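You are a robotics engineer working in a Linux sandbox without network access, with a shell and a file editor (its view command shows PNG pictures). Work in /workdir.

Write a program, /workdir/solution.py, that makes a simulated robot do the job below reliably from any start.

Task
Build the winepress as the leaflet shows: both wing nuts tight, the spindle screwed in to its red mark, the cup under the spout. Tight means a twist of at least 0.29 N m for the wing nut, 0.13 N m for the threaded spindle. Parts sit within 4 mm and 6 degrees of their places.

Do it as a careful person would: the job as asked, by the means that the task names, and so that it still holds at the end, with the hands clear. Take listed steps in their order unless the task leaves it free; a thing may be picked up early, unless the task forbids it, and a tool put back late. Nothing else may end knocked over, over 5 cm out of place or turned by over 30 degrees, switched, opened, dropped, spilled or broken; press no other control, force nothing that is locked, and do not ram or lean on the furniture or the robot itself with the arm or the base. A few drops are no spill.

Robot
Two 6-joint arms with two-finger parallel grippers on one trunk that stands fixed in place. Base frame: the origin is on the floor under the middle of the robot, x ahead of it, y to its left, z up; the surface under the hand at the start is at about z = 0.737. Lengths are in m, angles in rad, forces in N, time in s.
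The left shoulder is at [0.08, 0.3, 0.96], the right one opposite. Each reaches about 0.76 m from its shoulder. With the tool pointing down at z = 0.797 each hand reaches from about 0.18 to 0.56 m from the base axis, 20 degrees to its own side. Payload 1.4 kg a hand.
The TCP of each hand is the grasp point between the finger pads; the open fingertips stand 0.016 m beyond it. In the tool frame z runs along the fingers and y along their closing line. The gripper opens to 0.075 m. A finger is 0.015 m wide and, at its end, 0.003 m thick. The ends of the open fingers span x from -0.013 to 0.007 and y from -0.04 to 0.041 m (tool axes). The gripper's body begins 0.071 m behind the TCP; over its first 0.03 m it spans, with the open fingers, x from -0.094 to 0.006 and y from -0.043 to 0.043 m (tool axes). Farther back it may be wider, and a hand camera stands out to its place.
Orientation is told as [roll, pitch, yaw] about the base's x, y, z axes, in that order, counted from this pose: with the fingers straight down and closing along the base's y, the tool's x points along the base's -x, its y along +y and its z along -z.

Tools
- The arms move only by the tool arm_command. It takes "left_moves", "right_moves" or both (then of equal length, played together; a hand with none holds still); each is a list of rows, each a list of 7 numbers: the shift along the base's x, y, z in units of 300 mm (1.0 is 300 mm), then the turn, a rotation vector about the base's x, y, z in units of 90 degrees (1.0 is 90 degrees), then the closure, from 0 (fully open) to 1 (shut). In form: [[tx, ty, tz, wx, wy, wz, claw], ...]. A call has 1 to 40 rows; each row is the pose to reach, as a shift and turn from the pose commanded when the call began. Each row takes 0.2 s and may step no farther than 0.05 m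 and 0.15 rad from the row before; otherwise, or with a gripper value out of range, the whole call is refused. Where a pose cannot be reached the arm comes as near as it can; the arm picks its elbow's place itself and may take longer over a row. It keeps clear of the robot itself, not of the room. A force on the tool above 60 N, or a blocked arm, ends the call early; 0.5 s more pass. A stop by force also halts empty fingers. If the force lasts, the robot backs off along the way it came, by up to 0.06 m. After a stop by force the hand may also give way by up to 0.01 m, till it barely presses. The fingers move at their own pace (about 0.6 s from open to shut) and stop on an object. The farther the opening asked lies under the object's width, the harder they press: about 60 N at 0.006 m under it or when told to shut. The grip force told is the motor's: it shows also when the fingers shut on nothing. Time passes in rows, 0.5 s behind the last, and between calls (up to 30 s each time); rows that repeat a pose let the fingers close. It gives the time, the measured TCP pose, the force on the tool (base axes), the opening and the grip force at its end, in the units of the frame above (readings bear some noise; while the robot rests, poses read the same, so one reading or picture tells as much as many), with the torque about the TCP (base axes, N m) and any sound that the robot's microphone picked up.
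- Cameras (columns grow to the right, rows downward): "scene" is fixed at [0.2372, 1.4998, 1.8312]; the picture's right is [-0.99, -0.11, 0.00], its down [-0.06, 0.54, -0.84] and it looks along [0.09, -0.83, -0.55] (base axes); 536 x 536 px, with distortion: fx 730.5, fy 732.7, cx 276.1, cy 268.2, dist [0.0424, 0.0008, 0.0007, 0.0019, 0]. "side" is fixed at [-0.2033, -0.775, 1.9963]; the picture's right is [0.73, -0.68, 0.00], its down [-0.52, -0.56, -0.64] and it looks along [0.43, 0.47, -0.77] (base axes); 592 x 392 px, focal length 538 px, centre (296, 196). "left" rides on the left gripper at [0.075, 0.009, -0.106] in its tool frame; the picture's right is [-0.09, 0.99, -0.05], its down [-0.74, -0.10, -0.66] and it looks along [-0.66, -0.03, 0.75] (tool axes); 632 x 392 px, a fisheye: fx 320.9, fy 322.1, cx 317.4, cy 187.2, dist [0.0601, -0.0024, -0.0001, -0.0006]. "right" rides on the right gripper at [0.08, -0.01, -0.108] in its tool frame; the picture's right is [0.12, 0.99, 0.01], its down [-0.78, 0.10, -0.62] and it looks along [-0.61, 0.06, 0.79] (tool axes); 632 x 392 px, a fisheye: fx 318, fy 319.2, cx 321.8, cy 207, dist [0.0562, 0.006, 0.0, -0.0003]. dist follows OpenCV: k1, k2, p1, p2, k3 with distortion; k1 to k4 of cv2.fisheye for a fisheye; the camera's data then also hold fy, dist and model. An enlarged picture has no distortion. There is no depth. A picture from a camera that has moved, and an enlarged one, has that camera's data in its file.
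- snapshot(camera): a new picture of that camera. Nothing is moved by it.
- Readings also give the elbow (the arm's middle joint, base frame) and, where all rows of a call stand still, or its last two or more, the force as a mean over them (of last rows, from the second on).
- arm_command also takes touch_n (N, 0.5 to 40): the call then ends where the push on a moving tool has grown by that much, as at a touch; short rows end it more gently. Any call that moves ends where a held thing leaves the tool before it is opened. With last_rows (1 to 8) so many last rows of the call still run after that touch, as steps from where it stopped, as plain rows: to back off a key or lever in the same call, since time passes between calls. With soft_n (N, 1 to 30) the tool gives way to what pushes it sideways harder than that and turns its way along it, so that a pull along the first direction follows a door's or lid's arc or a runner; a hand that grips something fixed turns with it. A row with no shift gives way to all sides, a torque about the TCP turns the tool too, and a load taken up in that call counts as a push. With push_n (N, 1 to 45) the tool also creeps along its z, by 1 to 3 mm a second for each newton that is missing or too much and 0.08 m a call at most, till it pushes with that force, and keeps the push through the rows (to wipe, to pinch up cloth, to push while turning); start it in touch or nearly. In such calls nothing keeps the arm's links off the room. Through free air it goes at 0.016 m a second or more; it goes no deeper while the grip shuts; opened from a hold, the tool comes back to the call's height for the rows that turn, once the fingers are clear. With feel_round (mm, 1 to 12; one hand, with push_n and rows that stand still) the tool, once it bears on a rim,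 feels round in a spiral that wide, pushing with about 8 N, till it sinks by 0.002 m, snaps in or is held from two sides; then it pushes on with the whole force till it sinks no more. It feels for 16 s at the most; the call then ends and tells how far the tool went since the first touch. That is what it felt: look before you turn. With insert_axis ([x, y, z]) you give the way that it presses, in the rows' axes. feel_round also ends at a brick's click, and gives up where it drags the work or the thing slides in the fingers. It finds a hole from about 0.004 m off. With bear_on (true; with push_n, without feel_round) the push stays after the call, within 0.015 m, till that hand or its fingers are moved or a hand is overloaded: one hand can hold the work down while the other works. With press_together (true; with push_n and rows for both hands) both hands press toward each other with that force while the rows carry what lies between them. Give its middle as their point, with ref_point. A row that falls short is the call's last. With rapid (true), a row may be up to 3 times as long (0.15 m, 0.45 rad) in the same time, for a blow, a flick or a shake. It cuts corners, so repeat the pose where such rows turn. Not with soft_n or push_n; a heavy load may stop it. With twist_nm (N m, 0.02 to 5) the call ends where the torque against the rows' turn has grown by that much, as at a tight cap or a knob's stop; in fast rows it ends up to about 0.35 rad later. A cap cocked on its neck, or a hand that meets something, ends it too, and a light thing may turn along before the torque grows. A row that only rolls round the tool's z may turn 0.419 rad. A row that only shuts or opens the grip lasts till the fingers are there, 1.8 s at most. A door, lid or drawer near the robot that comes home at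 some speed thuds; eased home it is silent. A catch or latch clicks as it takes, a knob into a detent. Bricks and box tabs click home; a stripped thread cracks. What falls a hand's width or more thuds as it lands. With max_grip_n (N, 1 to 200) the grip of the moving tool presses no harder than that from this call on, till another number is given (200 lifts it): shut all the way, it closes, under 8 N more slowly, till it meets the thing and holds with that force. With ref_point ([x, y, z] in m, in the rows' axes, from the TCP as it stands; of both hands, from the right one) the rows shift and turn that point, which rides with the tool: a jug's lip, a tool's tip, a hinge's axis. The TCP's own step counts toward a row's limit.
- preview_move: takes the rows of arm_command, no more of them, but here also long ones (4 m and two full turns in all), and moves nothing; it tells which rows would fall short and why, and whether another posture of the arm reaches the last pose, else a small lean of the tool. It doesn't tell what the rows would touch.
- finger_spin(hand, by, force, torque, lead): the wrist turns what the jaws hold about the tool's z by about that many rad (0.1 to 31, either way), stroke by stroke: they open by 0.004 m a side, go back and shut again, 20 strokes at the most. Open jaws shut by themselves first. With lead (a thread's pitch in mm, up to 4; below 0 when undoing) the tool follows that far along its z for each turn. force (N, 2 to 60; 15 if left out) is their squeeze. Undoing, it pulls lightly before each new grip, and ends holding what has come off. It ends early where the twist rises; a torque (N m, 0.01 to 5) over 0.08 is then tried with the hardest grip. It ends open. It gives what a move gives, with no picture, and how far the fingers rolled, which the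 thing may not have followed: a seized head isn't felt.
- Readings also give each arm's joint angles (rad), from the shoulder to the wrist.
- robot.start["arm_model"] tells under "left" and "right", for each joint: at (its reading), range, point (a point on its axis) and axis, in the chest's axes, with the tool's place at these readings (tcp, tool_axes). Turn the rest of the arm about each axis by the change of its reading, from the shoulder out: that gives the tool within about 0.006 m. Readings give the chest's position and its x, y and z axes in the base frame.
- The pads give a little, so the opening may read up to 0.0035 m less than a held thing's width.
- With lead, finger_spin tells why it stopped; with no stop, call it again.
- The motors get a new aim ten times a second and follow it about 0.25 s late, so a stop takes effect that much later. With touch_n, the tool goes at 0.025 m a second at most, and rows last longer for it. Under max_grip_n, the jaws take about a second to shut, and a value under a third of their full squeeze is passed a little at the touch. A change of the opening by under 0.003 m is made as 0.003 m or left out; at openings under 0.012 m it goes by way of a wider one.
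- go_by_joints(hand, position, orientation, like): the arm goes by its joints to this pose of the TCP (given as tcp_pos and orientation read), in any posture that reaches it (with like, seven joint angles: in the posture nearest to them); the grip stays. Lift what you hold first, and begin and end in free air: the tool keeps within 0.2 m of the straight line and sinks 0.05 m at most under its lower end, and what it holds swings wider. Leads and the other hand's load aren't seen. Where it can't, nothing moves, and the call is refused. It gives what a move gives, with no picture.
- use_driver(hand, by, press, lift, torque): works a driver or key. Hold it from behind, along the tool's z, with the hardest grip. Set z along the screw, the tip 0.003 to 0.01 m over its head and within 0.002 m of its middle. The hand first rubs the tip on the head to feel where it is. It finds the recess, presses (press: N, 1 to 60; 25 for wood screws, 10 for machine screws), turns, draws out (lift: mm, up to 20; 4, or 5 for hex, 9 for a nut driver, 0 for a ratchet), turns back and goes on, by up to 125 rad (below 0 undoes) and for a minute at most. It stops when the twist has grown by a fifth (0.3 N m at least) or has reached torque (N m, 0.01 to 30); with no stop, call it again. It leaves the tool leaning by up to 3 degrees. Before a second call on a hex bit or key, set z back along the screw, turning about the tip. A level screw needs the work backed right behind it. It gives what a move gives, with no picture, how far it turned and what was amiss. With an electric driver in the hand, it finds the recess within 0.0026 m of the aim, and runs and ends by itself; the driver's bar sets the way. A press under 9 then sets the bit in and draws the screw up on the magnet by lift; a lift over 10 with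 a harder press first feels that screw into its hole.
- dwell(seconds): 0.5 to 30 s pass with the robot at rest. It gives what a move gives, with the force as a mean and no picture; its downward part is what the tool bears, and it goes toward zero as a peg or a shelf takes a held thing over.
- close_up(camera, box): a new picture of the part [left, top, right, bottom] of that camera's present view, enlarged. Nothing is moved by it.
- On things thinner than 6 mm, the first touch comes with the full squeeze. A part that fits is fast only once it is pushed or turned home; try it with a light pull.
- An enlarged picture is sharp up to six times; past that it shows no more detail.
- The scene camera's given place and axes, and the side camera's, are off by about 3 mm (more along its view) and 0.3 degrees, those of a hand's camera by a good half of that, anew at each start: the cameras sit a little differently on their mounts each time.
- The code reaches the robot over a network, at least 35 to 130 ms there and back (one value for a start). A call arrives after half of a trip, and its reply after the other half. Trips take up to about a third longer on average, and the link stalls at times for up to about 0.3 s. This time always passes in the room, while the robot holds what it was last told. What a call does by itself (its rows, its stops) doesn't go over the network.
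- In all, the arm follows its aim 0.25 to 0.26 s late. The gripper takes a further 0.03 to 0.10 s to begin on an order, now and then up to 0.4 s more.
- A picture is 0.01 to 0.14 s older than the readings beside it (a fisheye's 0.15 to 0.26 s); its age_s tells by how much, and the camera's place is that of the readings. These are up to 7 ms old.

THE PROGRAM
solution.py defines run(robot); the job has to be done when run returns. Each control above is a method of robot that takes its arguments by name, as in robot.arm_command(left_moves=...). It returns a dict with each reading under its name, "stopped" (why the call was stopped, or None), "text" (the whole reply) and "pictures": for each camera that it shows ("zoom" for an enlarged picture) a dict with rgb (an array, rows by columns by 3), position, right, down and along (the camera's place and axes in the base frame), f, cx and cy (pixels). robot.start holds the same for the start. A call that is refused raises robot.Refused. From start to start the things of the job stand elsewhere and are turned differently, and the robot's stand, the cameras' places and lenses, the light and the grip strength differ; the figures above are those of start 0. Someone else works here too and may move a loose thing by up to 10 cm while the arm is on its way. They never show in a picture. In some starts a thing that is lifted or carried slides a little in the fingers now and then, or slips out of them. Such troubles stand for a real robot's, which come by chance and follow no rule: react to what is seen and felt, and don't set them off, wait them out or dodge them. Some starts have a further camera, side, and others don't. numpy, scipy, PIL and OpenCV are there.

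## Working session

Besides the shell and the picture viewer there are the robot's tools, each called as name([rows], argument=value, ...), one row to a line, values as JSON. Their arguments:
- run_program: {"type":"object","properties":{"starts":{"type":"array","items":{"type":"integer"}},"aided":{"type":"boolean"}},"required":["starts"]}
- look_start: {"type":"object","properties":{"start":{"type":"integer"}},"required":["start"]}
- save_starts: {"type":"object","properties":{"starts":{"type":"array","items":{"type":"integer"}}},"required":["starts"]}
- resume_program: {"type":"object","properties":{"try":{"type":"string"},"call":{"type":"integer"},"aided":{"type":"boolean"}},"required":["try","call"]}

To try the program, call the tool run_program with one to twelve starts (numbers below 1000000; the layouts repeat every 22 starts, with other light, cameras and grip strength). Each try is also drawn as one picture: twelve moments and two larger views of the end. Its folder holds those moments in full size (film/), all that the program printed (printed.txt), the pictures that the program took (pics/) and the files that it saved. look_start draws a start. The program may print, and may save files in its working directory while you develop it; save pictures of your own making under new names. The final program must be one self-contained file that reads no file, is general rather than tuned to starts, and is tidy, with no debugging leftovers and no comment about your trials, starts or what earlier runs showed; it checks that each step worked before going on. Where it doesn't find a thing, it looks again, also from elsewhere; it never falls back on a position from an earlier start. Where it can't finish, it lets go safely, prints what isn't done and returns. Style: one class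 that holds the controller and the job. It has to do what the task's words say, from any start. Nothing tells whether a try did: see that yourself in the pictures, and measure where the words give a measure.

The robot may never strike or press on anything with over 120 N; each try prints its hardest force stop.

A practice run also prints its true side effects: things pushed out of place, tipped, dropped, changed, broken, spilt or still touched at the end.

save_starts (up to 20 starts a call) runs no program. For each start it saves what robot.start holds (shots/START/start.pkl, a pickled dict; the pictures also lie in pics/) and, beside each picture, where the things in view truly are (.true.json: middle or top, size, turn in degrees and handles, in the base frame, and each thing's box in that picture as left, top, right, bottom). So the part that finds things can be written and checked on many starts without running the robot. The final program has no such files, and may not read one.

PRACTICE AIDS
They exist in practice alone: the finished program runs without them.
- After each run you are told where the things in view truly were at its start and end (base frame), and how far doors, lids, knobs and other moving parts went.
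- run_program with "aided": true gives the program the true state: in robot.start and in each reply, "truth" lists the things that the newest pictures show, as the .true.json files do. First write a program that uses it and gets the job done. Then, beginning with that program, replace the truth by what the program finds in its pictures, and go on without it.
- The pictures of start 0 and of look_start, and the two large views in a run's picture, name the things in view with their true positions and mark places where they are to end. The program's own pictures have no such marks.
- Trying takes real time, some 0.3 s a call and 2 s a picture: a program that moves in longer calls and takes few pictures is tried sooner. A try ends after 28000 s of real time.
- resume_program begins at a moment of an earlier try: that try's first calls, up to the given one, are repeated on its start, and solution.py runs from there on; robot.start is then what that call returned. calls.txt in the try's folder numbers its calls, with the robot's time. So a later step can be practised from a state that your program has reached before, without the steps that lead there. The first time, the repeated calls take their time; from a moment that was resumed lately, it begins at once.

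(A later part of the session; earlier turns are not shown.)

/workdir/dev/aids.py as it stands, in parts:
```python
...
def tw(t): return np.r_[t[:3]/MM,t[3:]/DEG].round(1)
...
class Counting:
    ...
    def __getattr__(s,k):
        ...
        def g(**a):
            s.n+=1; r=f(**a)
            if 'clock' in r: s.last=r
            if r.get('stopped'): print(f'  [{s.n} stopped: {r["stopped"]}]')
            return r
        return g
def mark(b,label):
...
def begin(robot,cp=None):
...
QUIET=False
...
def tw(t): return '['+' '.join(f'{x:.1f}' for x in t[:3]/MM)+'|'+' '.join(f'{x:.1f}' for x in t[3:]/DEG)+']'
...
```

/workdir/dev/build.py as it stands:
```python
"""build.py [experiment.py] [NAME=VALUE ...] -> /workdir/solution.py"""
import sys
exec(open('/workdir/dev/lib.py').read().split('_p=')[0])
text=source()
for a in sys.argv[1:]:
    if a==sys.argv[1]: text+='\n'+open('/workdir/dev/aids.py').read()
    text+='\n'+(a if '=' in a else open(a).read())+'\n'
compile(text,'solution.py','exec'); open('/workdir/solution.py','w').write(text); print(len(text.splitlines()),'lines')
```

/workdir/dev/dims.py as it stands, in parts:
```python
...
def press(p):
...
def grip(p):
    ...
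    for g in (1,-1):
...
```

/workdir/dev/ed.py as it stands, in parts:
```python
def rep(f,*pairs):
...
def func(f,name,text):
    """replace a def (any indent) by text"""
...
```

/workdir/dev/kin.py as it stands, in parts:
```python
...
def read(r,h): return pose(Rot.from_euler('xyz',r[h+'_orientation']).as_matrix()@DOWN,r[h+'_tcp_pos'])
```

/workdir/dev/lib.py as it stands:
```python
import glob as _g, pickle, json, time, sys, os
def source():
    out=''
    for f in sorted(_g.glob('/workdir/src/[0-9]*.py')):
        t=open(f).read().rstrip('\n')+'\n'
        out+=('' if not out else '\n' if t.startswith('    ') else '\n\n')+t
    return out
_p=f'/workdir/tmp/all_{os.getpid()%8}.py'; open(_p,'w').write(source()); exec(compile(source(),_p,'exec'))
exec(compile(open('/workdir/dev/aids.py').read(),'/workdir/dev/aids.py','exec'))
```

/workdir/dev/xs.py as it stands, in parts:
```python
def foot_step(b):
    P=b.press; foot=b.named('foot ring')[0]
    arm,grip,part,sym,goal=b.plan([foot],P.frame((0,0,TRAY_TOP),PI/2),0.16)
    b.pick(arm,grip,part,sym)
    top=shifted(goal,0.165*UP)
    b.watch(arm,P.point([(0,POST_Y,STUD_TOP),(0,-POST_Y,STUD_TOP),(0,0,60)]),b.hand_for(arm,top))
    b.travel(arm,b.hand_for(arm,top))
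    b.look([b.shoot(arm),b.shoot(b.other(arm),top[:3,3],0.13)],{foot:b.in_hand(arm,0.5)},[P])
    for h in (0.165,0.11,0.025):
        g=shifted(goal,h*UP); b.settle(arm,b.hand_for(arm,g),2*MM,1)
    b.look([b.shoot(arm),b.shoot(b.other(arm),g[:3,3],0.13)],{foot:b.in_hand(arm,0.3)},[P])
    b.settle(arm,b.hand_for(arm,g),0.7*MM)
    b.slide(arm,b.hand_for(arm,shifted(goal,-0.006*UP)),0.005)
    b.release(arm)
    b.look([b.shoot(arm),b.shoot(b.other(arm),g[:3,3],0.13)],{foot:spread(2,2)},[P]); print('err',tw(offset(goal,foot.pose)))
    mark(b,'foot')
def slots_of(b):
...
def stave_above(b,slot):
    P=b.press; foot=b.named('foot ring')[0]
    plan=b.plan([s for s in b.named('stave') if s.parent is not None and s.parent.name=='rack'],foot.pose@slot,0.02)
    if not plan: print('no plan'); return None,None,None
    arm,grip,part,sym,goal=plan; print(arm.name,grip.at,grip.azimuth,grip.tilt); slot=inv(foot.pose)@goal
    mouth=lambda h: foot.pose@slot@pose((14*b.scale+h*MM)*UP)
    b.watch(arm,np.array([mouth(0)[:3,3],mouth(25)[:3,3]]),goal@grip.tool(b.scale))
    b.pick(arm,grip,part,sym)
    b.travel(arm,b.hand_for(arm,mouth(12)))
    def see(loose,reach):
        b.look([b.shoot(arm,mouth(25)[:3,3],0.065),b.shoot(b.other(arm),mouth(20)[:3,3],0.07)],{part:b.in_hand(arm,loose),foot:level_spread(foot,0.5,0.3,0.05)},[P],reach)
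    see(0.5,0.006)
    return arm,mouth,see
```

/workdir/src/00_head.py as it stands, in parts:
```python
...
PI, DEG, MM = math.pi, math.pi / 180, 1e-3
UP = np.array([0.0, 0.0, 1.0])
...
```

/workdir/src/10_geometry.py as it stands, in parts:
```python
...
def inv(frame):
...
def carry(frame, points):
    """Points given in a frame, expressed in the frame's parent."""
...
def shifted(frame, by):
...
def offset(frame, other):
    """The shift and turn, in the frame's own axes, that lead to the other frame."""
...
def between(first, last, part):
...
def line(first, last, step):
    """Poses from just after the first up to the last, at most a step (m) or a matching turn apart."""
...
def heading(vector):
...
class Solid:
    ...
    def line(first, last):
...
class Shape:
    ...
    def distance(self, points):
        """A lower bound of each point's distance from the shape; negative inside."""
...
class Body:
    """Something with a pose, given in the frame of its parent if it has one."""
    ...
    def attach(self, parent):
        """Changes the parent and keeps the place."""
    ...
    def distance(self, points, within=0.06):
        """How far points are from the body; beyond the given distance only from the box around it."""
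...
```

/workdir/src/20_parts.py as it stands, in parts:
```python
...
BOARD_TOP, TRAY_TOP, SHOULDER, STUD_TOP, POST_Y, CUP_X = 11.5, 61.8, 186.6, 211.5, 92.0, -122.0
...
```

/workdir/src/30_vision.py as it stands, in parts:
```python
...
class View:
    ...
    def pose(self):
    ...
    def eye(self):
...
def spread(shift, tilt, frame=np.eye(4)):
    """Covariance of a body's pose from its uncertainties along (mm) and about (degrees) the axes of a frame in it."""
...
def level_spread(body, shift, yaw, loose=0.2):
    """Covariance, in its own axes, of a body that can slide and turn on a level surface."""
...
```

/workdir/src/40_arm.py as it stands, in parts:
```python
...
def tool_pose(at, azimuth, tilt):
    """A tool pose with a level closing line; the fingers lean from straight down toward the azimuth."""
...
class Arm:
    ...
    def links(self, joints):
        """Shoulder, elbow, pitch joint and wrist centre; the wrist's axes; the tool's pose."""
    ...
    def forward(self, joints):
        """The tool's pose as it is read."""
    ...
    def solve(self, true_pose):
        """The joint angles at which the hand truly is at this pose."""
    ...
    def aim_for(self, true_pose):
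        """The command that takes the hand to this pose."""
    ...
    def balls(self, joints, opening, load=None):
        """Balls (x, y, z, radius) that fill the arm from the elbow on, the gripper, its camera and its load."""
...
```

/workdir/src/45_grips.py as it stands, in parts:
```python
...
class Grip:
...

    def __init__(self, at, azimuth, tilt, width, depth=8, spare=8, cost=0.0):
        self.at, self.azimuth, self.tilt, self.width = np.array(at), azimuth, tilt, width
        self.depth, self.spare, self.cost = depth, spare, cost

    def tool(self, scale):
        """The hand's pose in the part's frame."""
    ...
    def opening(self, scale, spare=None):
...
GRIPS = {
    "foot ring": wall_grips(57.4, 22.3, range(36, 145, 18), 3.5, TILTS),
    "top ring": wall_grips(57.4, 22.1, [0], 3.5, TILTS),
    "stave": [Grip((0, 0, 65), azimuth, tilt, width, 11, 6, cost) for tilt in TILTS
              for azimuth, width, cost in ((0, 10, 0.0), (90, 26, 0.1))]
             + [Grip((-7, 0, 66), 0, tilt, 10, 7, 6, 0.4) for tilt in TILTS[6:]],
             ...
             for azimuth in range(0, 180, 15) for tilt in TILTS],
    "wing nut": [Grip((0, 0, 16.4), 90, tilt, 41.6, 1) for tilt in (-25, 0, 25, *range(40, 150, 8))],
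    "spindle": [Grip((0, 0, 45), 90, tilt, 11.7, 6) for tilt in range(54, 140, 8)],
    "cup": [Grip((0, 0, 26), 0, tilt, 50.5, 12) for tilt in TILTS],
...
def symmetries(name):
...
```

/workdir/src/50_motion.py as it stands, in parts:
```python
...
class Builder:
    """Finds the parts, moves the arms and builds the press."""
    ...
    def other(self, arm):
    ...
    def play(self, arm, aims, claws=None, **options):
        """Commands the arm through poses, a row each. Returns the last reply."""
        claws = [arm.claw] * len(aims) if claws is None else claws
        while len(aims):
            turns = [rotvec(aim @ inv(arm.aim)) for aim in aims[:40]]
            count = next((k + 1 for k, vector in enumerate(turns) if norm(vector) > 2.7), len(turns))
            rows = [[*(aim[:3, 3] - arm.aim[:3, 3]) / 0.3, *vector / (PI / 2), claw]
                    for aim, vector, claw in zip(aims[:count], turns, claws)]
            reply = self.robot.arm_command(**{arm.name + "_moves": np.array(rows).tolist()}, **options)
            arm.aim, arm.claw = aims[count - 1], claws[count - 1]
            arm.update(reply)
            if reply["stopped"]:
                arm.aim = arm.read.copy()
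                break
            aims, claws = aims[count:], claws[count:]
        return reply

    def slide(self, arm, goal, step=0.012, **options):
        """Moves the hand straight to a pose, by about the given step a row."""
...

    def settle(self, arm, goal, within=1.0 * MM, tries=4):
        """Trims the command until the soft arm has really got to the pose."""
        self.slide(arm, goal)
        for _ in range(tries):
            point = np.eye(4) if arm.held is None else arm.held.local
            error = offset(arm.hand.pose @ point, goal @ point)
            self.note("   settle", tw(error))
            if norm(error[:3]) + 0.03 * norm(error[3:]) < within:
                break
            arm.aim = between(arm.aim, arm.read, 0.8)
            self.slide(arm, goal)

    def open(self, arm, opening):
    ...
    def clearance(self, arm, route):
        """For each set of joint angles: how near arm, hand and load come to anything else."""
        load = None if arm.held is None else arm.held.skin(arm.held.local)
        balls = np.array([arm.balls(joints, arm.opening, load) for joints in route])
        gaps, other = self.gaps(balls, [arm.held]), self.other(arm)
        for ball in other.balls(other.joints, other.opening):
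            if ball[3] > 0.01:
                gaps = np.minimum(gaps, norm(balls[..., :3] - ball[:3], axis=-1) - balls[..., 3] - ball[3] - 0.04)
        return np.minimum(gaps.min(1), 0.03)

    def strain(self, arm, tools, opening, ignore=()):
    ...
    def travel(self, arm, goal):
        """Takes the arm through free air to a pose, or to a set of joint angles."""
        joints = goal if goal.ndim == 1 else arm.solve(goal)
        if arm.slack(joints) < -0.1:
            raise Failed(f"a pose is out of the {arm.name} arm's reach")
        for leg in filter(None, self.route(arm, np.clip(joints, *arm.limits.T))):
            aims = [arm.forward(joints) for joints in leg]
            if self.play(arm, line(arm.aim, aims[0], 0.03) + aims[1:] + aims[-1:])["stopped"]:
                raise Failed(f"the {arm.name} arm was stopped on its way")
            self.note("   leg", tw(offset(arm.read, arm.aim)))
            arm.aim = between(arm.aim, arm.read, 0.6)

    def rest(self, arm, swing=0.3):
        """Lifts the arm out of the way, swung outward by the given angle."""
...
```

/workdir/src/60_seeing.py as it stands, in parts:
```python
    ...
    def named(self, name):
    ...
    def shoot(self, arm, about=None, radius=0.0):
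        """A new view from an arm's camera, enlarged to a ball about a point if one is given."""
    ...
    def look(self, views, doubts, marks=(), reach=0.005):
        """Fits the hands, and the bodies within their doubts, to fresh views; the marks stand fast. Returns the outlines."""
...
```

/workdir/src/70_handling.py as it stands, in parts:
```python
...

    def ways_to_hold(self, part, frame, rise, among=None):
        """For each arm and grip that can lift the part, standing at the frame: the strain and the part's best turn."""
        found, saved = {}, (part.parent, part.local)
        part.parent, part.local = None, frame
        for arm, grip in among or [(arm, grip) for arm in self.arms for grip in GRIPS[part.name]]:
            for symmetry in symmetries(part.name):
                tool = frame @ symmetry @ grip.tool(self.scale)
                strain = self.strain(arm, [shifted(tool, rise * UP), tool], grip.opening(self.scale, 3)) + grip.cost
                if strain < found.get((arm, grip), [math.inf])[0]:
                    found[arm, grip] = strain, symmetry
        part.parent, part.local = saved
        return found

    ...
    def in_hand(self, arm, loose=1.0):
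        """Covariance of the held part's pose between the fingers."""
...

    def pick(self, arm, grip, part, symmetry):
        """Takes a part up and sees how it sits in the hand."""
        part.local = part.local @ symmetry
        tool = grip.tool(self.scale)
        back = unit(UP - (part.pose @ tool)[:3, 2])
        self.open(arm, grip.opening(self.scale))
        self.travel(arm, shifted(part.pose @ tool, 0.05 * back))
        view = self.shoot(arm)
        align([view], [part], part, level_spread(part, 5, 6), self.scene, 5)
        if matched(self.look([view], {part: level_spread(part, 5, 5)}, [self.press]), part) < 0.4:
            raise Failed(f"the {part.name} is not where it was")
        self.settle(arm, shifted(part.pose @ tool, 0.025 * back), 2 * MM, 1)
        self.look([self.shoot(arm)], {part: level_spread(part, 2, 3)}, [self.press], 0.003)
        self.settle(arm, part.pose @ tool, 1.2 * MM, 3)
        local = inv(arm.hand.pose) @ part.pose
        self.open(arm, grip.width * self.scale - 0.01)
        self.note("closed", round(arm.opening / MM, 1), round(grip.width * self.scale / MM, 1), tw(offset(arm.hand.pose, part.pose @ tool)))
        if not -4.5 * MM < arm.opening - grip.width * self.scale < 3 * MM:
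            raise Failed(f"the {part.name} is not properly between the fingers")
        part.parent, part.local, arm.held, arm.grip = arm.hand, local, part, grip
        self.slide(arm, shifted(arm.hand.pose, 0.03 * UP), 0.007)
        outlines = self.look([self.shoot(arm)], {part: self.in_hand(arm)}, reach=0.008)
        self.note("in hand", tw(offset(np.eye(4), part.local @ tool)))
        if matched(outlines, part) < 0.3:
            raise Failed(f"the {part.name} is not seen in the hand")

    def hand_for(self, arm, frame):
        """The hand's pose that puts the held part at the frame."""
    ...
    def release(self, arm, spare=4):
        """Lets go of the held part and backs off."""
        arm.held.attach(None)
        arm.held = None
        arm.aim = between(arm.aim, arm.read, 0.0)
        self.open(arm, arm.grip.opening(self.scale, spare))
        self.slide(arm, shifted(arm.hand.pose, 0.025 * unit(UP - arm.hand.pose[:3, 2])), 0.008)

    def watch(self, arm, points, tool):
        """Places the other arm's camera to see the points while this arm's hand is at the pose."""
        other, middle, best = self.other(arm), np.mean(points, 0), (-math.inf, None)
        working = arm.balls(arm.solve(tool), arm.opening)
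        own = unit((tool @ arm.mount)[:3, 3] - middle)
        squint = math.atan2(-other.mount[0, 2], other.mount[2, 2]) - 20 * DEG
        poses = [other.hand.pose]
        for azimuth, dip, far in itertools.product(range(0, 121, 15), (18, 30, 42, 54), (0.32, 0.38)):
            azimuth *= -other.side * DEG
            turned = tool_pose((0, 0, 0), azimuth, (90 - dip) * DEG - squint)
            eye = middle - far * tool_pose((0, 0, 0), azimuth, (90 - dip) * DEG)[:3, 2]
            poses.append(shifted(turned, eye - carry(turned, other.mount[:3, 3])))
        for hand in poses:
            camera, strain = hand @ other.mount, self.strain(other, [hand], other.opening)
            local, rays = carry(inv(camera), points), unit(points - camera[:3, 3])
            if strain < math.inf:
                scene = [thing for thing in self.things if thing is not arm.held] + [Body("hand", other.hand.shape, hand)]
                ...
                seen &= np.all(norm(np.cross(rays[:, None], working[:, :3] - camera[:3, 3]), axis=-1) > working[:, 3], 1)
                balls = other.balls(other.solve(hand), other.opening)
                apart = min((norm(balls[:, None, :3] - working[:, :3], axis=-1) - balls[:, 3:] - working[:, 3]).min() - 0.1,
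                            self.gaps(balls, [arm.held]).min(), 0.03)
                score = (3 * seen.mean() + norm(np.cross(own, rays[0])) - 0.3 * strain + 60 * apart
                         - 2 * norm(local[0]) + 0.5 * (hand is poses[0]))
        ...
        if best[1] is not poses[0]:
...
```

View /workdir/tmp/m1.png

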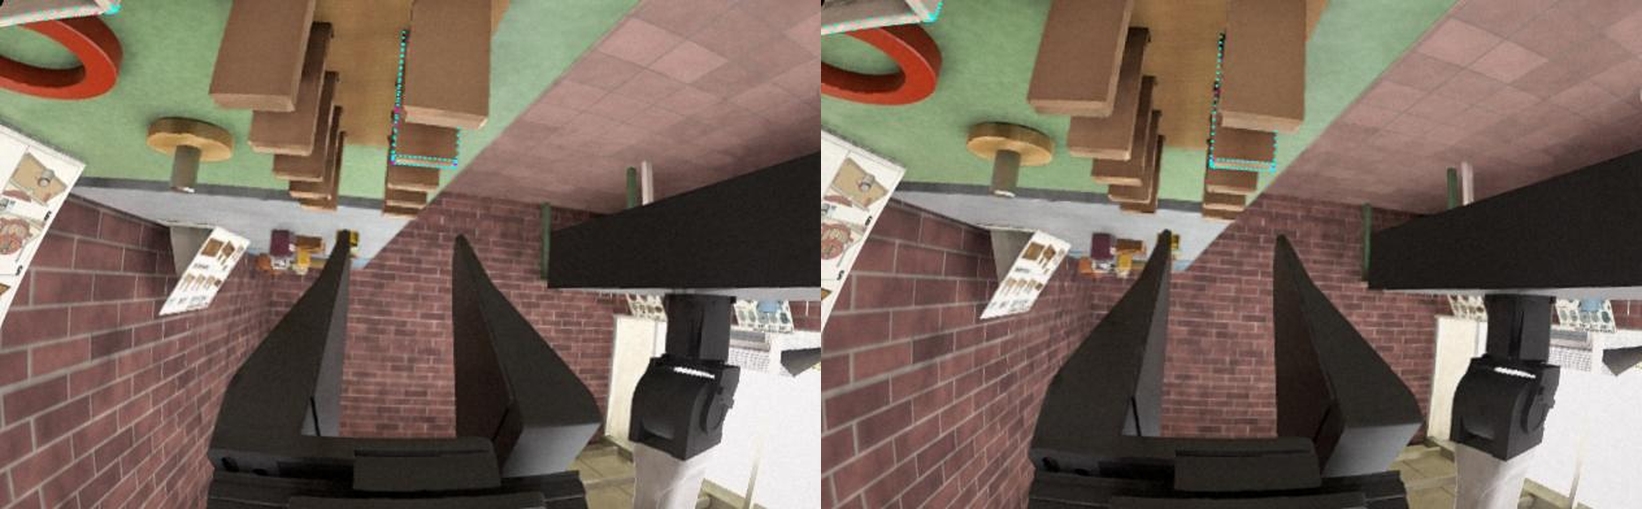

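```bash
cd /workdir && python3 - <<'E'
exec(open('/workdir/dev/ed.py').read())
rep('dev/aids.py','''            if r.get('stopped'): print(f'  [{s.n} stopped: {r["stopped"]}]')
''','''            odd=[l.replace('; the commanded pose is now the measured one','; =m') for l in r['text'].split('\\n') if l and not l.startswith(('clock','left_','right_','chest','left joints','right joints'))]
            if odd and k not in('snapshot','close_up'): print(f'  [{s.n}',*odd,end=']\\n')
''')
E
cat > dev/x4.py <<'E'
def run(robot):
    b=begin(robot,('012',60)); foot,L=slots_of(b)
    try: stave_above(b,L[0])
    except Failed as e: print(e)
    a=b.arms[1]; print(a.joints,b.arms[0].joints,a.links(a.joints)[0],b.clearance(a,[a.joints]))
    b.robot.preview_move(right_moves=[[-0.1,0,0,0,0,0,0],[0,0.1,0,0,0,0,0],[0,0,-0.1,0,0,0,0]])
E
python3 dev/build.py dev/xs.py dev/x4.py
```

```text
1524 lines
```

resume_program(try="012_start13", call=60)

```text
start 13: the program ran to its end; ended at 107 s after 13 calls; force stops 0; side effects: none; picture: runs/015_start13/film.png
truly, at the start (base frame, m): slotted foot ring middle [0.658, -0.249, 0.75], turned 41.0 degrees; beech stave middle [0.344, 0.292, 0.783], turned -180.0 degrees; beech stave middle [0.344, 0.248, 0.783], turned -180.0 degrees; beech stave middle [0.344, 0.204, 0.783], turned -180.0 degrees; beech stave middle [0.345, 0.161, 0.783], turned -180.0 degrees; beech stave middle [0.345, 0.117, 0.783], turned -180.0 degrees; beech stave middle [0.402, 0.292, 0.783], turned -180.0 degrees; beech stave middle [0.402, 0.248, 0.783], turned -180.0 degrees; beech stave middle [0.403, 0.205, 0.783], turned -180.0 degrees; beech stave middle [0.403, 0.161, 0.783], turned -3.0 degrees; beech stave middle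 [0.403, 0.117, 0.783], turned -180.0 degrees; grooved top ring middle [0.592, 0.184, 0.749], turned -30.0 degrees; pressing plate middle [0.546, 0.364, 0.77], turned 73.0 degrees; cross beam middle [0.459, -0.326, 0.753], turned -115.0 degrees; juice cup middle [0.3, -0.005, 0.762], turned -94.0 degrees; wing nut middle [0.313, -0.228, 0.748], turned -15.0 degrees
truly, at the end (base frame, m): slotted foot ring middle [0.51, -0.043, 0.81], turned 87.0 degrees; beech stave middle [0.344, 0.292, 0.783], turned -180.0 degrees; beech stave middle [0.344, 0.248, 0.783], turned -180.0 degrees; beech stave middle [0.344, 0.204, 0.783], turned -180.0 degrees; beech stave middle [0.345, 0.161, 0.783], turned -180.0 degrees; beech stave middle [0.345, 0.117, 0.783], turned -180.0 degrees; beech stave middle [0.402, 0.292, 0.783], turned -180.0 degrees; beech stave middle [0.402, 0.248, 0.783], turned -180.0 degrees; beech stave middle [0.403, 0.205, 0.783], turned -180.0 degrees; beech stave middle [0.403, 0.161, 0.783], turned -3.0 degrees; beech stave middle [0.403, 0.117, 0.783], turned -180.0 degrees; grooved top ring middle [0.592, 0.184, 0.749], turned -30.0 degrees; pressing plate middle [0.546, 0.364, 0.77], turned 73.0 degrees; cross beam middle [0.459, -0.326, 0.753], turned -115.0 degrees; juice cup middle [0.3, -0.005, 0.762], turned -94.0 degrees; wing nut middle [0.313, -0.228, 0.748], turned -15.0 degrees
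right [ 0  0 65] 90 48
   leg [4.6 8.0 -0.1|-1.3 1.1 0.9]
  [63 right hand out of reach, approached as far as the arm can: row 5 (row 5: the arm would meet the other arm; short by 0.006 m and 0.0 rad)]
   leg [2.9 5.8 2.6|-0.7 2.0 1.7]
  look64 r[0.6 -2.0 -1.2|0.3 0.1 0.0] stav 0.58[1.1 1.9 -0.1|0.0 0.1 1.3] pres 0.75
  [65 right hand out of reach, approached as far as the arm can: row 1 (row 1: the arm would meet the other arm; short by 0.01 m and 0.017 rad)]
   settle [13.0 7.9 28.4|-2.2 1.8 0.4]
  [66 right hand out of reach, approached as far as the arm can: row 1 (row 1: the arm would meet the other arm; short by 0.009 m and 0.017 rad)]
  look67 r[0.7 0.2 -0.1|-0.0 0.1 0.1] stav 0.66[0.1 0.4 -0.0|0.0 0.0 0.0] pres 0.77
  [68 right hand out of reach, approached as far as the arm can: row 1 (row 1: the arm would meet the other arm; short by 0.008 m and 0.0 rad)]
   settle [23.2 8.1 51.3|-2.2 1.6 0.2]
  [69 right hand out of reach, approached as far as the arm can: row 1 (row 1: the arm would meet the other arm; short by 0.011 m and 0.017 rad)]
   settle [23.2 8.0 51.3|-2.2 1.6 0.2]
  [70 right hand out of reach, approached as far as the arm can: row 1 (row 1: the arm would meet the other arm; short by 0.011 m and 0.017 rad)]
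   settle [23.3 8.0 51.2|-2.2 1.7 0.2]
  [71 right hand out of reach, approached as far as the arm can: row 1 (row 1: the arm would meet the other arm; short by 0.011 m and 0.017 rad)]
closed 15.4 25.5 [22.9 7.3 51.1|-2.1 1.6 0.1]
the stave is not properly between the fingers
[ 0.86  0.66  1.62  0.19 -0.5  -0.57] [-0.28 -0.17  2.    0.52  0.5   0.57] [array([ 0.07, -0.28,  0.96]), array([ 0.18, -0.16,  1.17]), array([0.33, 0.01, 1.06]), array([0.36, 0.04, 1.  ])] [-0.01]
  [73 right hand would fall short: row 2 (row 2: the arm would meet the other arm; short by 0.029 m and 0.0 rad; another posture of the arm reaches the last pose)]
```

```bash
cd /workdir && python3 - <<'E'
exec(open('/workdir/dev/ed.py').read())
rep('src/50_motion.py','''            if reply["stopped"]:
''','''            if reply["stopped"] or f"row {count} " in reply["text"]:  # the last row fell short
''',
'''        gaps, other = self.gaps(balls, [arm.held]), self.other(arm)
        for ball in other.balls(other.joints, other.opening):
            if ball[3] > 0.01:
                gaps = np.minimum(gaps, norm(balls[..., :3] - ball[:3], axis=-1) - balls[..., 3] - ball[3] - 0.04)
        return np.minimum(gaps.min(1), 0.03)
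''','''        return np.minimum(self.gaps(balls, [arm.held]).min(1), self.other(arm).apart(balls) - 0.04).clip(None, 0.03)
''',
'''        for leg in filter(''','''        if self.other(arm).apart(arm.balls(joints, arm.opening)) < 0.09:
            self.rest(self.other(arm), 0.7)
        for leg in filter(''')
s=open('src/40_arm.py').read()+'''
    def apart(self, balls, joints=None):
        """How near each set of balls comes to this arm."""
        own = self.balls(self.joints if joints is None else joints, self.opening)
        return np.min([norm(balls[..., :3] - ball[:3], axis=-1) - balls[..., 3] - ball[3]
                       for ball in np.r_[own[:2], own[own[:, 3] > 0.01]]], (0, -1))
'''
open('src/40_arm.py','w').write(s)
rep('src/70_handling.py','''                balls = other.balls(other.solve(hand), other.opening)
                apart = min((norm(balls[:, None, :3] - working[:, :3], axis=-1) - balls[:, 3:] - working[:, 3]).min() - 0.1,
                            self.gaps(balls, [arm.held]).min(), 0.03)
''','''                joints = other.solve(hand)
                apart = min(other.apart(working, joints) - 0.09, self.gaps(other.balls(joints, other.opening)).min(), 0.03)
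''')
rep('dev/xs.py','''    b.watch(arm,np.array([mouth(0)[:3,3],mouth(25)[:3,3]]),goal@grip.tool(b.scale))
    b.pick(arm,grip,part,sym)
''','''    b.pick(arm,grip,part,sym)
    b.watch(arm,np.array([mouth(0)[:3,3],mouth(25)[:3,3]]),goal@grip.tool(b.scale))
''')
rep('src/70_handling.py','other.apart(working, joints) - 0.09,','other.apart(np.r_[working, now], joints) - 0.09,\n                           ',
'''working = arm.balls(arm.solve(tool), arm.opening)''','''working, now = arm.balls(arm.solve(tool), arm.opening), arm.balls(arm.joints, arm.opening)''')
E
python3 dev/build.py dev/xs.py dev/x3.py
```

```text
1539 lines
```

resume_program(try="012_start13", call=60)

```text
start 13: the program ran to its end; ended at 458 s after 274 calls; force stops 0; side effects: none; picture: runs/016_start13/film.png
truly, at the start (base frame, m): slotted foot ring middle [0.658, -0.249, 0.75], turned 41.0 degrees; beech stave middle [0.344, 0.292, 0.783], turned -180.0 degrees; beech stave middle [0.344, 0.248, 0.783], turned -180.0 degrees; beech stave middle [0.344, 0.204, 0.783], turned -180.0 degrees; beech stave middle [0.345, 0.161, 0.783], turned -180.0 degrees; beech stave middle [0.345, 0.117, 0.783], turned -180.0 degrees; beech stave middle [0.402, 0.292, 0.783], turned -180.0 degrees; beech stave middle [0.402, 0.248, 0.783], turned -180.0 degrees; beech stave middle [0.403, 0.205, 0.783], turned -180.0 degrees; beech stave middle [0.403, 0.161, 0.783], turned -3.0 degrees; beech stave middle [0.403, 0.117, 0.783], turned -180.0 degrees; grooved top ring middle [0.592, 0.184, 0.749], turned -30.0 degrees; pressing plate middle [0.546, 0.364, 0.77], turned 73.0 degrees; cross beam middle [0.459, -0.326, 0.753], turned -115.0 degrees; juice cup middle [0.3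, -0.005, 0.762], turned -94.0 degrees; wing nut middle [0.313, -0.228, 0.748], turned -15.0 degrees
truly, at the end (base frame, m): slotted foot ring middle [0.51, -0.044, 0.81], turned 87.0 degrees; beech stave middle [0.348, 0.293, 0.783], turned 180.0 degrees; beech stave middle [0.348, 0.249, 0.783], turned 180.0 degrees; beech stave middle [0.338, 0.072, 0.753], turned 107.0 degrees; beech stave middle [0.564, -0.046, 0.841], turned 87.0 degrees; beech stave middle [0.552, -0.077, 0.841], turned -129.0 degrees; beech stave middle [0.443, -0.08, 0.817], turned -173.0 degrees; beech stave middle [0.312, -0.157, 0.746], turned -11.0 degrees; beech stave middle [0.49, -0.094, 0.841], turned 160.0 degrees; beech stave middle [0.495, 0.009, 0.841], turned 15.0 degrees; beech stave middle [0.555, -0.014, 0.841], turned 123.0 degrees; grooved top ring middle [0.592, 0.184, 0.749], turned -30.0 degrees; pressing plate middle [0.546, 0.364, 0.77], turned 73.0 degrees; cross beam middle [0.459, -0.326, 0.753], turned -115.0 degrees; juice cup middle [0.3, -0.005, 0.762], turned -94.0 degrees; wing nut middle [0.313, -0.228, 0.748], turned -15.0 degrees
right [ 0  0 65] 90 48
(0, 0, 0) [-0.3 -0.9 0.9|-0.1 -0.0 -0.1]
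 slid [-0.3 0.2 -13.2|0.2 0.2 0.2] [-1.8  0.5  4.7]
 pushed [-0.2 0.2 -13.4|0.8 -0.1 0.1] 3 [] [-3.4 -1.6  8.8]
 free [-0.1 0.0 -13.5|-0.0 0.0 0.2]
## stave: call 95 t=137.4
left [ 0  0 65] 0 32
(0, 0, 0) [-1.7 0.5 1.9|0.2 0.1 0.3]
 slid [-0.5 0.8 -12.5|0.2 0.1 -1.2] [0.5 0.4 8.7]
 pushed [-0.0 0.8 -12.4|0.0 -0.1 -1.7] 3 [] [1.1 1.  8.3]
 free [-0.1 0.6 -13.5|0.3 0.3 -0.9]
## stave: call 131 t=183.7
right [ 0  0 65] 0 32
(0, 0, 0) [0.5 0.4 2.2|0.0 0.3 0.2]
 slid [0.6 -0.1 -10.9|-0.7 -0.0 0.2] [ 1.6 -0.1  0.6]
 pushed [0.7 -0.0 -13.8|-0.5 -0.7 0.2] 3 [] [-4.  -2.4  5.6]
 free [0.2 -0.6 -13.6|-0.1 0.7 0.6]
## stave: call 165 t=223.5
right [ 0  0 65] 0 48
(2, 0, 0) [1.2 -0.1 0.9|0.0 0.3 0.0]
 slid [0.9 -0.1 -2.2|-0.7 0.7 1.2] [-11.3  -5.7  19.7]
  [193 the right tool went since the first touch: [-0.0054, -0.0023, -0.0113] stopped in row 10 (right hand): it sank and bears again, or is held from two sides; =m]
 pushed [0.6 -0.5 -12.4|-0.8 -4.6 0.9] 4 [[-0.0054, -0.0023, -0.0113]] [-3.7 -1.3  5.6]
 free [0.1 -0.1 -13.7|0.3 -0.3 0.8]
## stave: call 199 t=260.0
left [ 0  0 65] 0 48
(0, 2, 0) [0.5 2.1 -0.3|-0.2 0.1 0.2]
 slid [-0.5 0.4 -13.1|-0.6 0.2 0.3] [ 0.9 -0.2  1.5]
 pushed [0.5 -0.0 -13.2|-0.7 -0.3 -0.2] 3 [] [-2.6  1.1  9.1]
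 free [0.4 -0.1 -14.4|0.2 0.2 -0.1]
## stave: call 234 t=298.9
right [ 0  0 65] 0 58
(-1.5, -1.5, 0) [-2.0 -0.2 1.8|-0.1 0.4 -0.1]
 slid [9.4 0.0 -0.4|0.7 -4.7 0.4] [-9.4 -7.6 16.2]
  [262 the right tool went since the first touch: [-0.0025, -0.0092, -0.0013]]
 pushed [5.4 -5.9 -0.2|-0.7 -8.9 -0.7] 10 [[-0.0025, -0.0092, -0.0013]] [-0.7 -0.8  6.4]
  [266 heard: thud]
 free [6.3 -4.6 -0.7|-0.4 -6.2 2.0]
## stave: call 268 t=357.0
left [ 0  0 65] 0 32
(1, 1, 4) [5.4 4.1 4.7|0.6 -0.7 4.2]
 slid [8.0 4.3 -1.0|0.6 -0.1 4.6] [-2.3  1.7 14.5]
  [297 the left tool went since the first touch: [0.0002, 0.0001, 0.0002]]
 pushed [8.2 5.0 -0.0|-0.3 -2.3 4.4] 17 [[0.0002, 0.0001, 0.0002]] [-2.6  1.8  6.1]
 free [7.1 4.2 0.4|-2.8 -0.5 2.7]
## stave: call 303 t=408.7
left [ 0  0 65] 0 25
  [305 heard: thud]
(-3, 0, 0) [-4.2 -0.0 1.2|0.1 0.5 -0.0]
 slid [-3.3 -0.1 0.1|0.4 -0.3 0.1] [-1.8  2.  22. ]
  [328 the left tool went since the first touch: [0.0, -0.0002, 0.0]]
 pushed [-4.3 1.5 1.2|1.7 -0.1 -0.4] 17 [[0.0, -0.0002, 0.0]] [-3.   1.7  6.3]
 free [-3.8 0.5 2.3|2.2 1.2 -2.3]
## stave: call 334 t=457.9
```

```bash
cd /workdir && sed -E 's/ q \[[^]]*\]//; s/ +/ /g; s/\[ /[/g; s/ \[[^]]*\]$//' runs/006_start4/printed.txt | cut -c1-150
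```

```text
l 1.2s None [] err [-0.6 0.8 -2.4] dq [-3. -6. 17. -14. -4. -9.] fk [0.2 0.1 0.1] [1. -0. 0.] [-0.2, 0.4, -1.0] ik 0.0000
l 1.6s None [] err [-3. 0.5 1. ] dq [0. -1. -8. 20. -5. 8.] fk [0.2 -0.4 -0. ] [-0. 1. -1.] [-2.2, 1.1, -0.8] ik 0.0000
dwell 7.0 cmd [0. 0. 0. 0. 0. 0.] qi [-0. -2.7 -5.8 18.6 -3.4 6.3] p [-2.8 0.7 1.1]
dwell 9.6 cmd [0. 0. 0. 0. 0. 0.] qi [-0. -2.7 -5.8 18.6 -3.4 6.3] p [-2.8 0.7 1.1]
same 10.4 cmd [0. 0. 0. 0. 0. 0.] qi [0.1 -2.4 -6.2 18.8 -3.3 6.4] p [-2.8 0.6 1.1]
int 11.3 cmd [-0.1 2.4 6.2 -18.8 3.3 -6.4] qi [-0.7 -0.7 4.1 -2.9 0.9 6. ] p [0. 0.3 -0.8]
int 12.3 cmd [0.5 3.1 2.1 -15.9 2.4 -12.4] qi [2.1 0.9 -3.6 -7.9 1.5 -1.2] p [1.5 -1.9 2. ]
int 13.3 cmd [-1.6 2.2 5.7 -8. 0.9 -11.2] qi [-0.9 -1.4 4.9 -9. 0.7 -2.7] p [1.1 0.2 0.1]
int 14.3 cmd [-0.7 3.6 0.8 1. 0.2 -8.5] qi [-0.7 -0.7 1. -7.9 -0.2 -2.1] p [1.4 -0.3 1.1]
int 15.3 cmd [0. 4.3 -0.1 8.9 0.4 -6.4] qi [-0.7 -0.7 0.6 -0.4 0.2 -2. ] p [0.2 0.5 0.2]
int 16.3 cmd [0.7 5. -0.7 9.3 0.2 -4.4] qi [-0.7 -0.9 1.8 0.2 -2.4 -3.1] p [-0.3 0.3 -0.3]
step 17.4 cmd [40. 40. 40. 40. 40. 40.] qi [38.1 29.7 56.4 22.2 32.3 25. ] p [-21.1 -6.7 -39.5]
step 18.4 cmd [35. 35. 35. 35. 35. 35.] qi [36.4 33.8 33.9 27.7 33.7 27.5] p [-17.6 -7.7 -34. ]
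step 19.4 cmd [30. 30. 30. 30. 30. 30.] qi [31.2 33.9 25.5 31.9 32.8 27.5] p [-15.5 -5.8 -31.4]
step 20.4 cmd [20. 20. 20. 20. 20. 20.] qi [21.6 30.3 11. 28.6 27. 25.8] p [-10.3 -3.9 -23.8]
step 21.4 cmd [10. 10. 10. 10. 10. 10.] qi [14. 24.6 -7.9 30.8 21.5 23. ] p [-6. -2.5 -14. ]
step 22.4 cmd [5. 5. 5. 5. 5. 5.] qi [7.5 16.3 -6.9 24.4 12.3 11.3] p [-4. -0.7 -9.2]
step 23.4 cmd [0. 0. 0. 0. 0. 0.] qi [0.3 7.9 -4.8 6.5 7. 6.5] p [0.2 0.7 -3.2]
step 24.4 cmd [-5. -5. -5. -5. -5. -5.] qi [-1.8 7.8 -12.4 7.1 7.4 4. ] p [1.9 1.3 -0.3]
step 25.4 cmd [-10. -10. -10. -10. -10. -10.] qi [-6.9 -1.2 -9.4 0.1 1.7 0.9] p [3.3 2.8 4.3]
step 26.6 cmd [-20. -20. -20. -20. -20. -20.] qi [-20.7 -15.3 -16.6 -9.5 -17.8 -9.9] p [7.8 6. 15.9]
step 27.6 cmd [-22. -22. -22. -22. -22. -22.] qi [-21.7 -17.3 -18.4 -10.6 -17. -11.2] p [8.5 6.5 17.9]
step 28.5 cmd [-24. -24. -24. -24. -24. -24.] qi [-23.4 -18.5 -27.3 -10.7 -18. -13.6] p [10.1 6.6 22.1]
Traceback (most recent call last):
 File "solution.py", line 94, in run
 play([q0+(-1)**rep*0.04]*2,'away')
 ~~~~^^^^^^^^^^^^^^^^^^^^^^^^^^^^^^
 File "solution.py", line 85, in play
 r=robot.arm_command(left_moves=rows); A.cmd=F; return show(r,lab,qs[-1])
Refused: row 1 steps farther than a row can; nothing moved
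```

```bash
cd /workdir && cat > dev/x4.py <<'E'
def run(robot):
    b=begin(robot,('012',26)); Builder.note=lambda *a,**k:0; a=b.arms[0]; b.rest(b.arms[1],0.7)
    for mode in 'ABCDE':
        rng=np.random.default_rng(0); R=[]; t=b.robot.last['clock']
        for n in range(7):
            G=tool_pose(rng.uniform([.45,-.02,1.0],[.58,.1,1.02]),rng.uniform(-.9,.3),rng.uniform(.85,1.1)); tip=inv(G)@pose(G[:3,3]-0.06*UP)
            b.travel(a,shifted(G,0.012*UP)); E=[]
            for it in range(4):
                q=a.solve(G); sg=np.sign(a.solve(shifted(G,0.005*UP))-q); amp=np.array([6,14,12,24,16,22])*1e-3
                if mode=='A': b.slide(a,G)
                if mode=='B': b.play(a,line(a.aim,a.aim_for(G),0.002)+[a.aim_for(G)]*6)
                if mode=='C': b.play(a,[a.forward(q+sg*amp*x) for x in (1,1,-.85,-.85,.7,.7,-.55,-.55,.4,.4,-.25,-.25,0,0)])
                if mode=='D': b.play(a,[a.forward(q+sg*amp*x) for x in (1.5,1.5,1.2,.9,.6,.3,.1,0,0)])
                if mode=='E': b.play(a,[a.aim_for(shifted(G,x*MM*UP)) for x in (8,8,6,4,2.5,1,0,0)])
                E.append(offset(a.hand.pose@tip,G@tip)); a.aim=between(a.aim,a.read,0.8 if mode in 'AB' else 0.95)
            b.play(a,[shifted(a.forward(q)@inv(a.forward(q))@a.aim,-x*MM*UP) for x in (1.5,3,4.5,6,6)]); E.append(offset(a.hand.pose@tip,G@tip)); R.append(E)
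        R=np.array(R); print(mode,'xy',np.sqrt((R[...,:2]**2).sum(-1).mean(0))*1e3,'z',np.sqrt((R[...,2]**2).mean(0))*1e3,'deg',np.sqrt((R[...,3:]**2).sum(-1).mean(0))/DEG,round(b.robot.last['clock']-t))
E
python3 dev/build.py dev/xs.py dev/x4.py
```

```text
1539 lines
```

resume_program(try="012_start13", call=26)

```text
start 13: the program ran to its end; ended at 481 s after 211 calls; force stops 0; side effects: none; picture: runs/017_start13/film.png
truly, at the start (base frame, m): slotted foot ring middle [0.658, -0.249, 0.75], turned 41.0 degrees; beech stave middle [0.344, 0.292, 0.783], turned -180.0 degrees; beech stave middle [0.344, 0.248, 0.783], turned -180.0 degrees; beech stave middle [0.344, 0.204, 0.783], turned -180.0 degrees; beech stave middle [0.345, 0.161, 0.783], turned -180.0 degrees; beech stave middle [0.345, 0.117, 0.783], turned -180.0 degrees; beech stave middle [0.402, 0.292, 0.783], turned -180.0 degrees; beech stave middle [0.402, 0.248, 0.783], turned -180.0 degrees; beech stave middle [0.403, 0.205, 0.783], turned -180.0 degrees; beech stave middle [0.403, 0.161, 0.783], turned -3.0 degrees; beech stave middle [0.403, 0.117, 0.783], turned -180.0 degrees; grooved top ring middle [0.592, 0.184, 0.749], turned -30.0 degrees; pressing plate middle [0.546, 0.364, 0.77], turned 73.0 degrees; cross beam middle [0.459, -0.326, 0.753], turned -115.0 degrees; juice cup middle [0.3, -0.005, 0.762], turned -94.0 degrees; wing nut middle [0.313, -0.228, 0.748], turned -15.0 degrees
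truly, at the end (base frame, m): slotted foot ring middle [0.658, -0.249, 0.75], turned 41.0 degrees; beech stave middle [0.344, 0.292, 0.783], turned -180.0 degrees; beech stave middle [0.344, 0.248, 0.783], turned -180.0 degrees; beech stave middle [0.344, 0.204, 0.783], turned -180.0 degrees; beech stave middle [0.345, 0.161, 0.783], turned -180.0 degrees; beech stave middle [0.345, 0.117, 0.783], turned -180.0 degrees; beech stave middle [0.402, 0.292, 0.783], turned -180.0 degrees; beech stave middle [0.402, 0.248, 0.783], turned -180.0 degrees; beech stave middle [0.403, 0.205, 0.783], turned -180.0 degrees; beech stave middle [0.403, 0.161, 0.783], turned -3.0 degrees; beech stave middle [0.403, 0.117, 0.783], turned -180.0 degrees; grooved top ring middle [0.592, 0.184, 0.749], turned -30.0 degrees; pressing plate middle [0.546, 0.364, 0.77], turned 73.0 degrees; cross beam middle [0.459, -0.326, 0.753], turned -115.0 degrees; juice cup middle [0.3, -0.005, 0.762], turned -94.0 degrees; wing nut middle [0.313, -0.228, 0.748], turned -15.0 degrees
A xy [2.44 0.99 1.23 1.87 1.27] z [2.4  1.13 2.4  1.81 5.06] deg [0.99 0.45 0.43 0.43 0.37] 56
B xy [2.23 1.15 0.93 1.07 0.83] z [0.82 0.73 0.77 0.94 5.4 ] deg [0.84 0.29 0.31 0.29 0.3 ] 90
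C xy [1.87 1.61 0.94 1.02 2.53] z [1.85 1.17 1.08 1.82 5.41] deg [0.66 0.4  0.28 0.3  0.59] 121
D xy [2.19 0.89 0.99 0.73 0.95] z [1.88 0.92 0.67 0.9  5.98] deg [0.64 0.3  0.28 0.34 0.33] 93
E xy [2.44 1.08 0.93 1.18 1.06] z [1.34 2.08 1.31 1.36 5.9 ] deg [0.77 0.32 0.25 0.36 0.31] 87
```

```bash
cd /workdir
python3 - <<'E'
exec(open('/workdir/dev/ed.py').read())
func('src/50_motion.py','settle','''
    def settle(self, arm, goal, within=1.0 * MM, tries=4):
        """Trims the command until the soft arm has really brought the hand, or what it holds, to the pose."""
        point, lever = (np.eye(4), 0.02) if arm.held is None else (arm.held.local, 0.5 * arm.held.radius)
        for attempt in range(tries + 1):
            error = offset(arm.hand.pose @ point, goal @ point)
            if math.hypot(norm(error[:3]), lever * norm(error[3:])) < within:
                break
            if attempt or norm(error[:3]) < 0.004:
                arm.aim = between(arm.aim, arm.read, 0.7)
            self.play(arm, line(arm.aim, arm.aim_for(goal), 0.002 + 0.15 * norm(error[:3])) + [arm.aim_for(goal)] * 3)
''')
func('src/70_handling.py','ways_to_hold','''
    def ways_to_hold(self, part, frames, rise, among=None):
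        """For each arm and grip that can lift the part if it stands at one of the frames: the least strain, and where."""
        found, saved = {}, (part.parent, part.local)
        for frame, symmetry in itertools.product(frames, symmetries(part.name)):
            part.parent, part.local = None, frame @ symmetry
            for arm, grip in among or itertools.product(self.arms, GRIPS[part.name]):
                tool = part.local @ grip.tool(self.scale)
                strain = self.strain(arm, [shifted(tool, rise * UP), tool], grip.opening(self.scale, 3)) + grip.cost
                if strain < found.get((arm, grip), [math.inf])[0]:
                    found[arm, grip] = strain, part.local
        part.parent, part.local = saved
        return found
''')
func('src/70_handling.py','plan','''
    def plan(self, parts, targets, rise):
        """The easiest (arm, grip, part, its pose, goal) that takes one of the parts to one of the targets, if there is any."""
        ends, best = self.ways_to_hold(parts[0], targets, rise), (math.inf, None)
        for part in parts * bool(ends):
            for (arm, grip), (strain, frame) in self.ways_to_hold(part, [part.pose], 0.025, ends).items():
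                if strain + ends[arm, grip][0] < best[0]:
                    best = strain + ends[arm, grip][0], (arm, grip, part, frame, ends[arm, grip][1])
        return best[1]
''')
rep('src/70_handling.py','def pick(self, arm, grip, part, symmetry):','def pick(self, arm, grip, part, frame):','part.local = part.local @ symmetry\n        tool','part.local = part.local @ inv(part.pose) @ frame\n        tool',
'''        self.settle(arm, part.pose @ tool, 1.2 * MM, 3)
''','''        spare = self.table.distance(carry(part.pose @ tool, arm.hand.shape.corners * MM)).min()
        self.settle(arm, shifted(part.pose @ tool, -np.clip(spare - 0.3 * MM, 0, grip.sink * MM) * UP), 1.2 * MM, 3)
''','''        arm.aim = between(arm.aim, arm.read, 0.0)
''','')
rep('src/45_grips.py','spare=8, cost=0.0):','spare=8, cost=0.0, sink=0):','self.depth, self.spare, self.cost = depth, spare, cost','self.depth, self.spare, self.cost, self.sink = depth, spare, cost, sink',
'41.6, 1)','41.6, 0, sink=5)','11.7, 6)','11.7, 3, sink=5)')
s=open('src/70_handling.py').read()+'''
    # ------------------------------------------------------------ putting parts in place

    def inspect(self, arm, about, radius, doubts, reach=0.004):
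        """Fits parts at the press to enlarged views from both hands."""
        views = [self.shoot(arm, about, radius), self.shoot(self.other(arm), about, radius)]
        marks = [self.press] + [thing for thing in self.things if thing.parent is self.press and thing not in doubts]
        return self.look(views, doubts, marks, reach)

    def line_up(self, arm, seat, height, radius, within):
        """Brings the held part, by sight, to a height over a seat."""
        part, base = arm.held, seat.parent
        for attempt in range(6):
            doubts = {part: self.in_hand(arm, 0.25 if attempt else 0.6)}
            if base is not self.press:
                doubts[base] = level_spread(base, 0.5, 0.3, 0.05)
            self.inspect(arm, (seat.at + part.middle) / 2, radius, doubts, 0.003 if attempt else 0.006)
            goal = shifted(seat.pose, height * UP)
            error = offset(part.pose, goal)
            self.note("line up", tw(error))
            if math.hypot(*error[:2], 0.4 * error[2], 0.5 * part.radius * norm(error[3:])) < within * (1 + 0.15 * attempt):
                return
            self.settle(arm, self.hand_for(arm, goal), 0.8 * within)
'''
open('src/70_handling.py','w').write(s)
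E
cat > dev/x3.py <<'E'
def run(robot):
    global QUIET
    b=begin(robot,('012',60)); QUIET=True; P=b.press; s=b.scale
    foot,L=slots_of(b); foot.local=b.press.frame((0,0,TRAY_TOP),heading((inv(b.press.pose)@foot.pose)[:3,0])); foot.attach(P)
    arm,grip,part,frame,goal=b.plan(b.named('beam'),[P.frame((0,0,SHOULDER),PI/2)],0.035); print(arm.name,grip.azimuth,grip.tilt)
    b.pick(arm,grip,part,frame); seat=Body('seat',None,inv(P.pose)@goal,P); E=lambda: tw(offset(seat.pose,part.pose))
    b.watch(arm,P.point([(0,0,STUD_TOP),(0,POST_Y,STUD_TOP),(0,-POST_Y,STUD_TOP)]),b.hand_for(arm,goal))
    b.travel(arm,b.hand_for(arm,shifted(goal,0.04*UP))); b.line_up(arm,seat,25*s+0.0025,0.12,0.8*MM); mark(b,'beam above')
    b.slide(arm,shifted(arm.hand.pose,-0.008*UP),0.0015); print(E(),arm.force)
    b.inspect(arm,part.at,0.12,{part:b.in_hand(arm,.4)}); print(E())
    if offset(seat.pose,part.pose)[2]>0.022: return
    b.slide(arm,b.hand_for(arm,shifted(goal,-0.005*UP)),0.003); print(E(),arm.force)
    b.inspect(arm,part.at,0.12,{part:b.in_hand(arm,.4)}); print(E())
    b.release(arm); part.attach(P); b.inspect(arm,part.at,0.12,{part:spread(2,1)}); print(E()); mark(b,'beam')
    arm,grip,part,frame,goal=b.plan(b.named('wing nut'),[P.frame((0,-POST_Y,STUD_TOP),k*PI/8) for k in range(8)],0.015); print(arm.name,grip.azimuth,grip.tilt)
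    b.pick(arm,grip,part,frame); b.seat=seat=Body('seat',None,inv(P.pose)@goal,P)
    b.watch(arm,np.array([goal[:3,3],goal[:3,3]+.015*UP]),b.hand_for(arm,goal))
    b.travel(arm,b.hand_for(arm,shifted(goal,0.015*UP))); b.line_up(arm,seat,0.002,0.045,0.7*MM); mark(b,'nut above')
E
python3 dev/build.py dev/xs.py dev/x3.py
```

```text
1562 lines
```

resume_program(try="012_start13", call=60)

```text
start 13: the program ran to its end; ended at 141 s after 36 calls; force stops 0; side effects: winepress beam is still touched; picture: runs/018_start13/film.png
truly, at the start (base frame, m): slotted foot ring middle [0.658, -0.249, 0.75], turned 41.0 degrees; beech stave middle [0.344, 0.292, 0.783], turned -180.0 degrees; beech stave middle [0.344, 0.248, 0.783], turned -180.0 degrees; beech stave middle [0.344, 0.204, 0.783], turned -180.0 degrees; beech stave middle [0.345, 0.161, 0.783], turned -180.0 degrees; beech stave middle [0.345, 0.117, 0.783], turned -180.0 degrees; beech stave middle [0.402, 0.292, 0.783], turned -180.0 degrees; beech stave middle [0.402, 0.248, 0.783], turned -180.0 degrees; beech stave middle [0.403, 0.205, 0.783], turned -180.0 degrees; beech stave middle [0.403, 0.161, 0.783], turned -3.0 degrees; beech stave middle [0.403, 0.117, 0.783], turned -180.0 degrees; grooved top ring middle [0.592, 0.184, 0.749], turned -30.0 degrees; pressing plate middle [0.546, 0.364, 0.77], turned 73.0 degrees; cross beam middle [0.459, -0.326, 0.753], turned -115.0 degrees; juice cup middle [0.3, -0.005, 0.762], turned -94.0 degrees; wing nut middle [0.313, -0.228, 0.748], turned -15.0 degrees
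truly, at the end (base frame, m): slotted foot ring middle [0.51, -0.043, 0.81], turned 87.0 degrees; beech stave middle [0.344, 0.292, 0.783], turned -180.0 degrees; beech stave middle [0.344, 0.248, 0.783], turned -180.0 degrees; beech stave middle [0.344, 0.204, 0.783], turned -180.0 degrees; beech stave middle [0.345, 0.161, 0.783], turned -180.0 degrees; beech stave middle [0.345, 0.117, 0.783], turned -180.0 degrees; beech stave middle [0.402, 0.292, 0.783], turned -180.0 degrees; beech stave middle [0.402, 0.248, 0.783], turned -180.0 degrees; beech stave middle [0.403, 0.205, 0.783], turned -180.0 degrees; beech stave middle [0.403, 0.161, 0.783], turned -3.0 degrees; beech stave middle [0.403, 0.117, 0.783], turned -180.0 degrees; grooved top ring middle [0.592, 0.184, 0.749], turned -30.0 degrees; pressing plate middle [0.546, 0.364, 0.77], turned 73.0 degrees; cross beam middle [0.507, -0.044, 0.958], turned -93.0 degrees; juice cup middle [0.3, -0.005, 0.762], turned -94.0 degrees; wing nut middle [0.313, -0.228, 0.748], turned -15.0 degrees
right 135 48
   leg [11.4 -4.1 0.1|-0.7 1.7 0.6]
closed 25.1 26.1 [1.3 1.7 0.2|-0.3 0.4 -0.1]
in hand [1.1 0.3 -0.2|0.1 0.1 -0.1]
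   leg [3.3 0.7 -2.2|-0.5 -1.5 -1.9]
   leg [-6.3 1.5 -1.6|0.2 -0.8 -0.1]
   leg [-3.8 -0.2 1.4|0.3 -1.0 -0.2]
line up [-4.5 2.0 -9.8|1.2 0.3 0.0]
line up [1.7 -0.4 1.2|-0.1 -0.2 0.1]
line up [-0.2 0.3 -2.0|0.2 0.2 0.1]
## beam above: call 93 t=138.3
[0.4 -1.8 23.2|-0.2 -0.2 -0.1] [ 1.6  0.7 -0.7]
[0.6 -1.6 23.3|-0.2 -0.2 -0.1]
```

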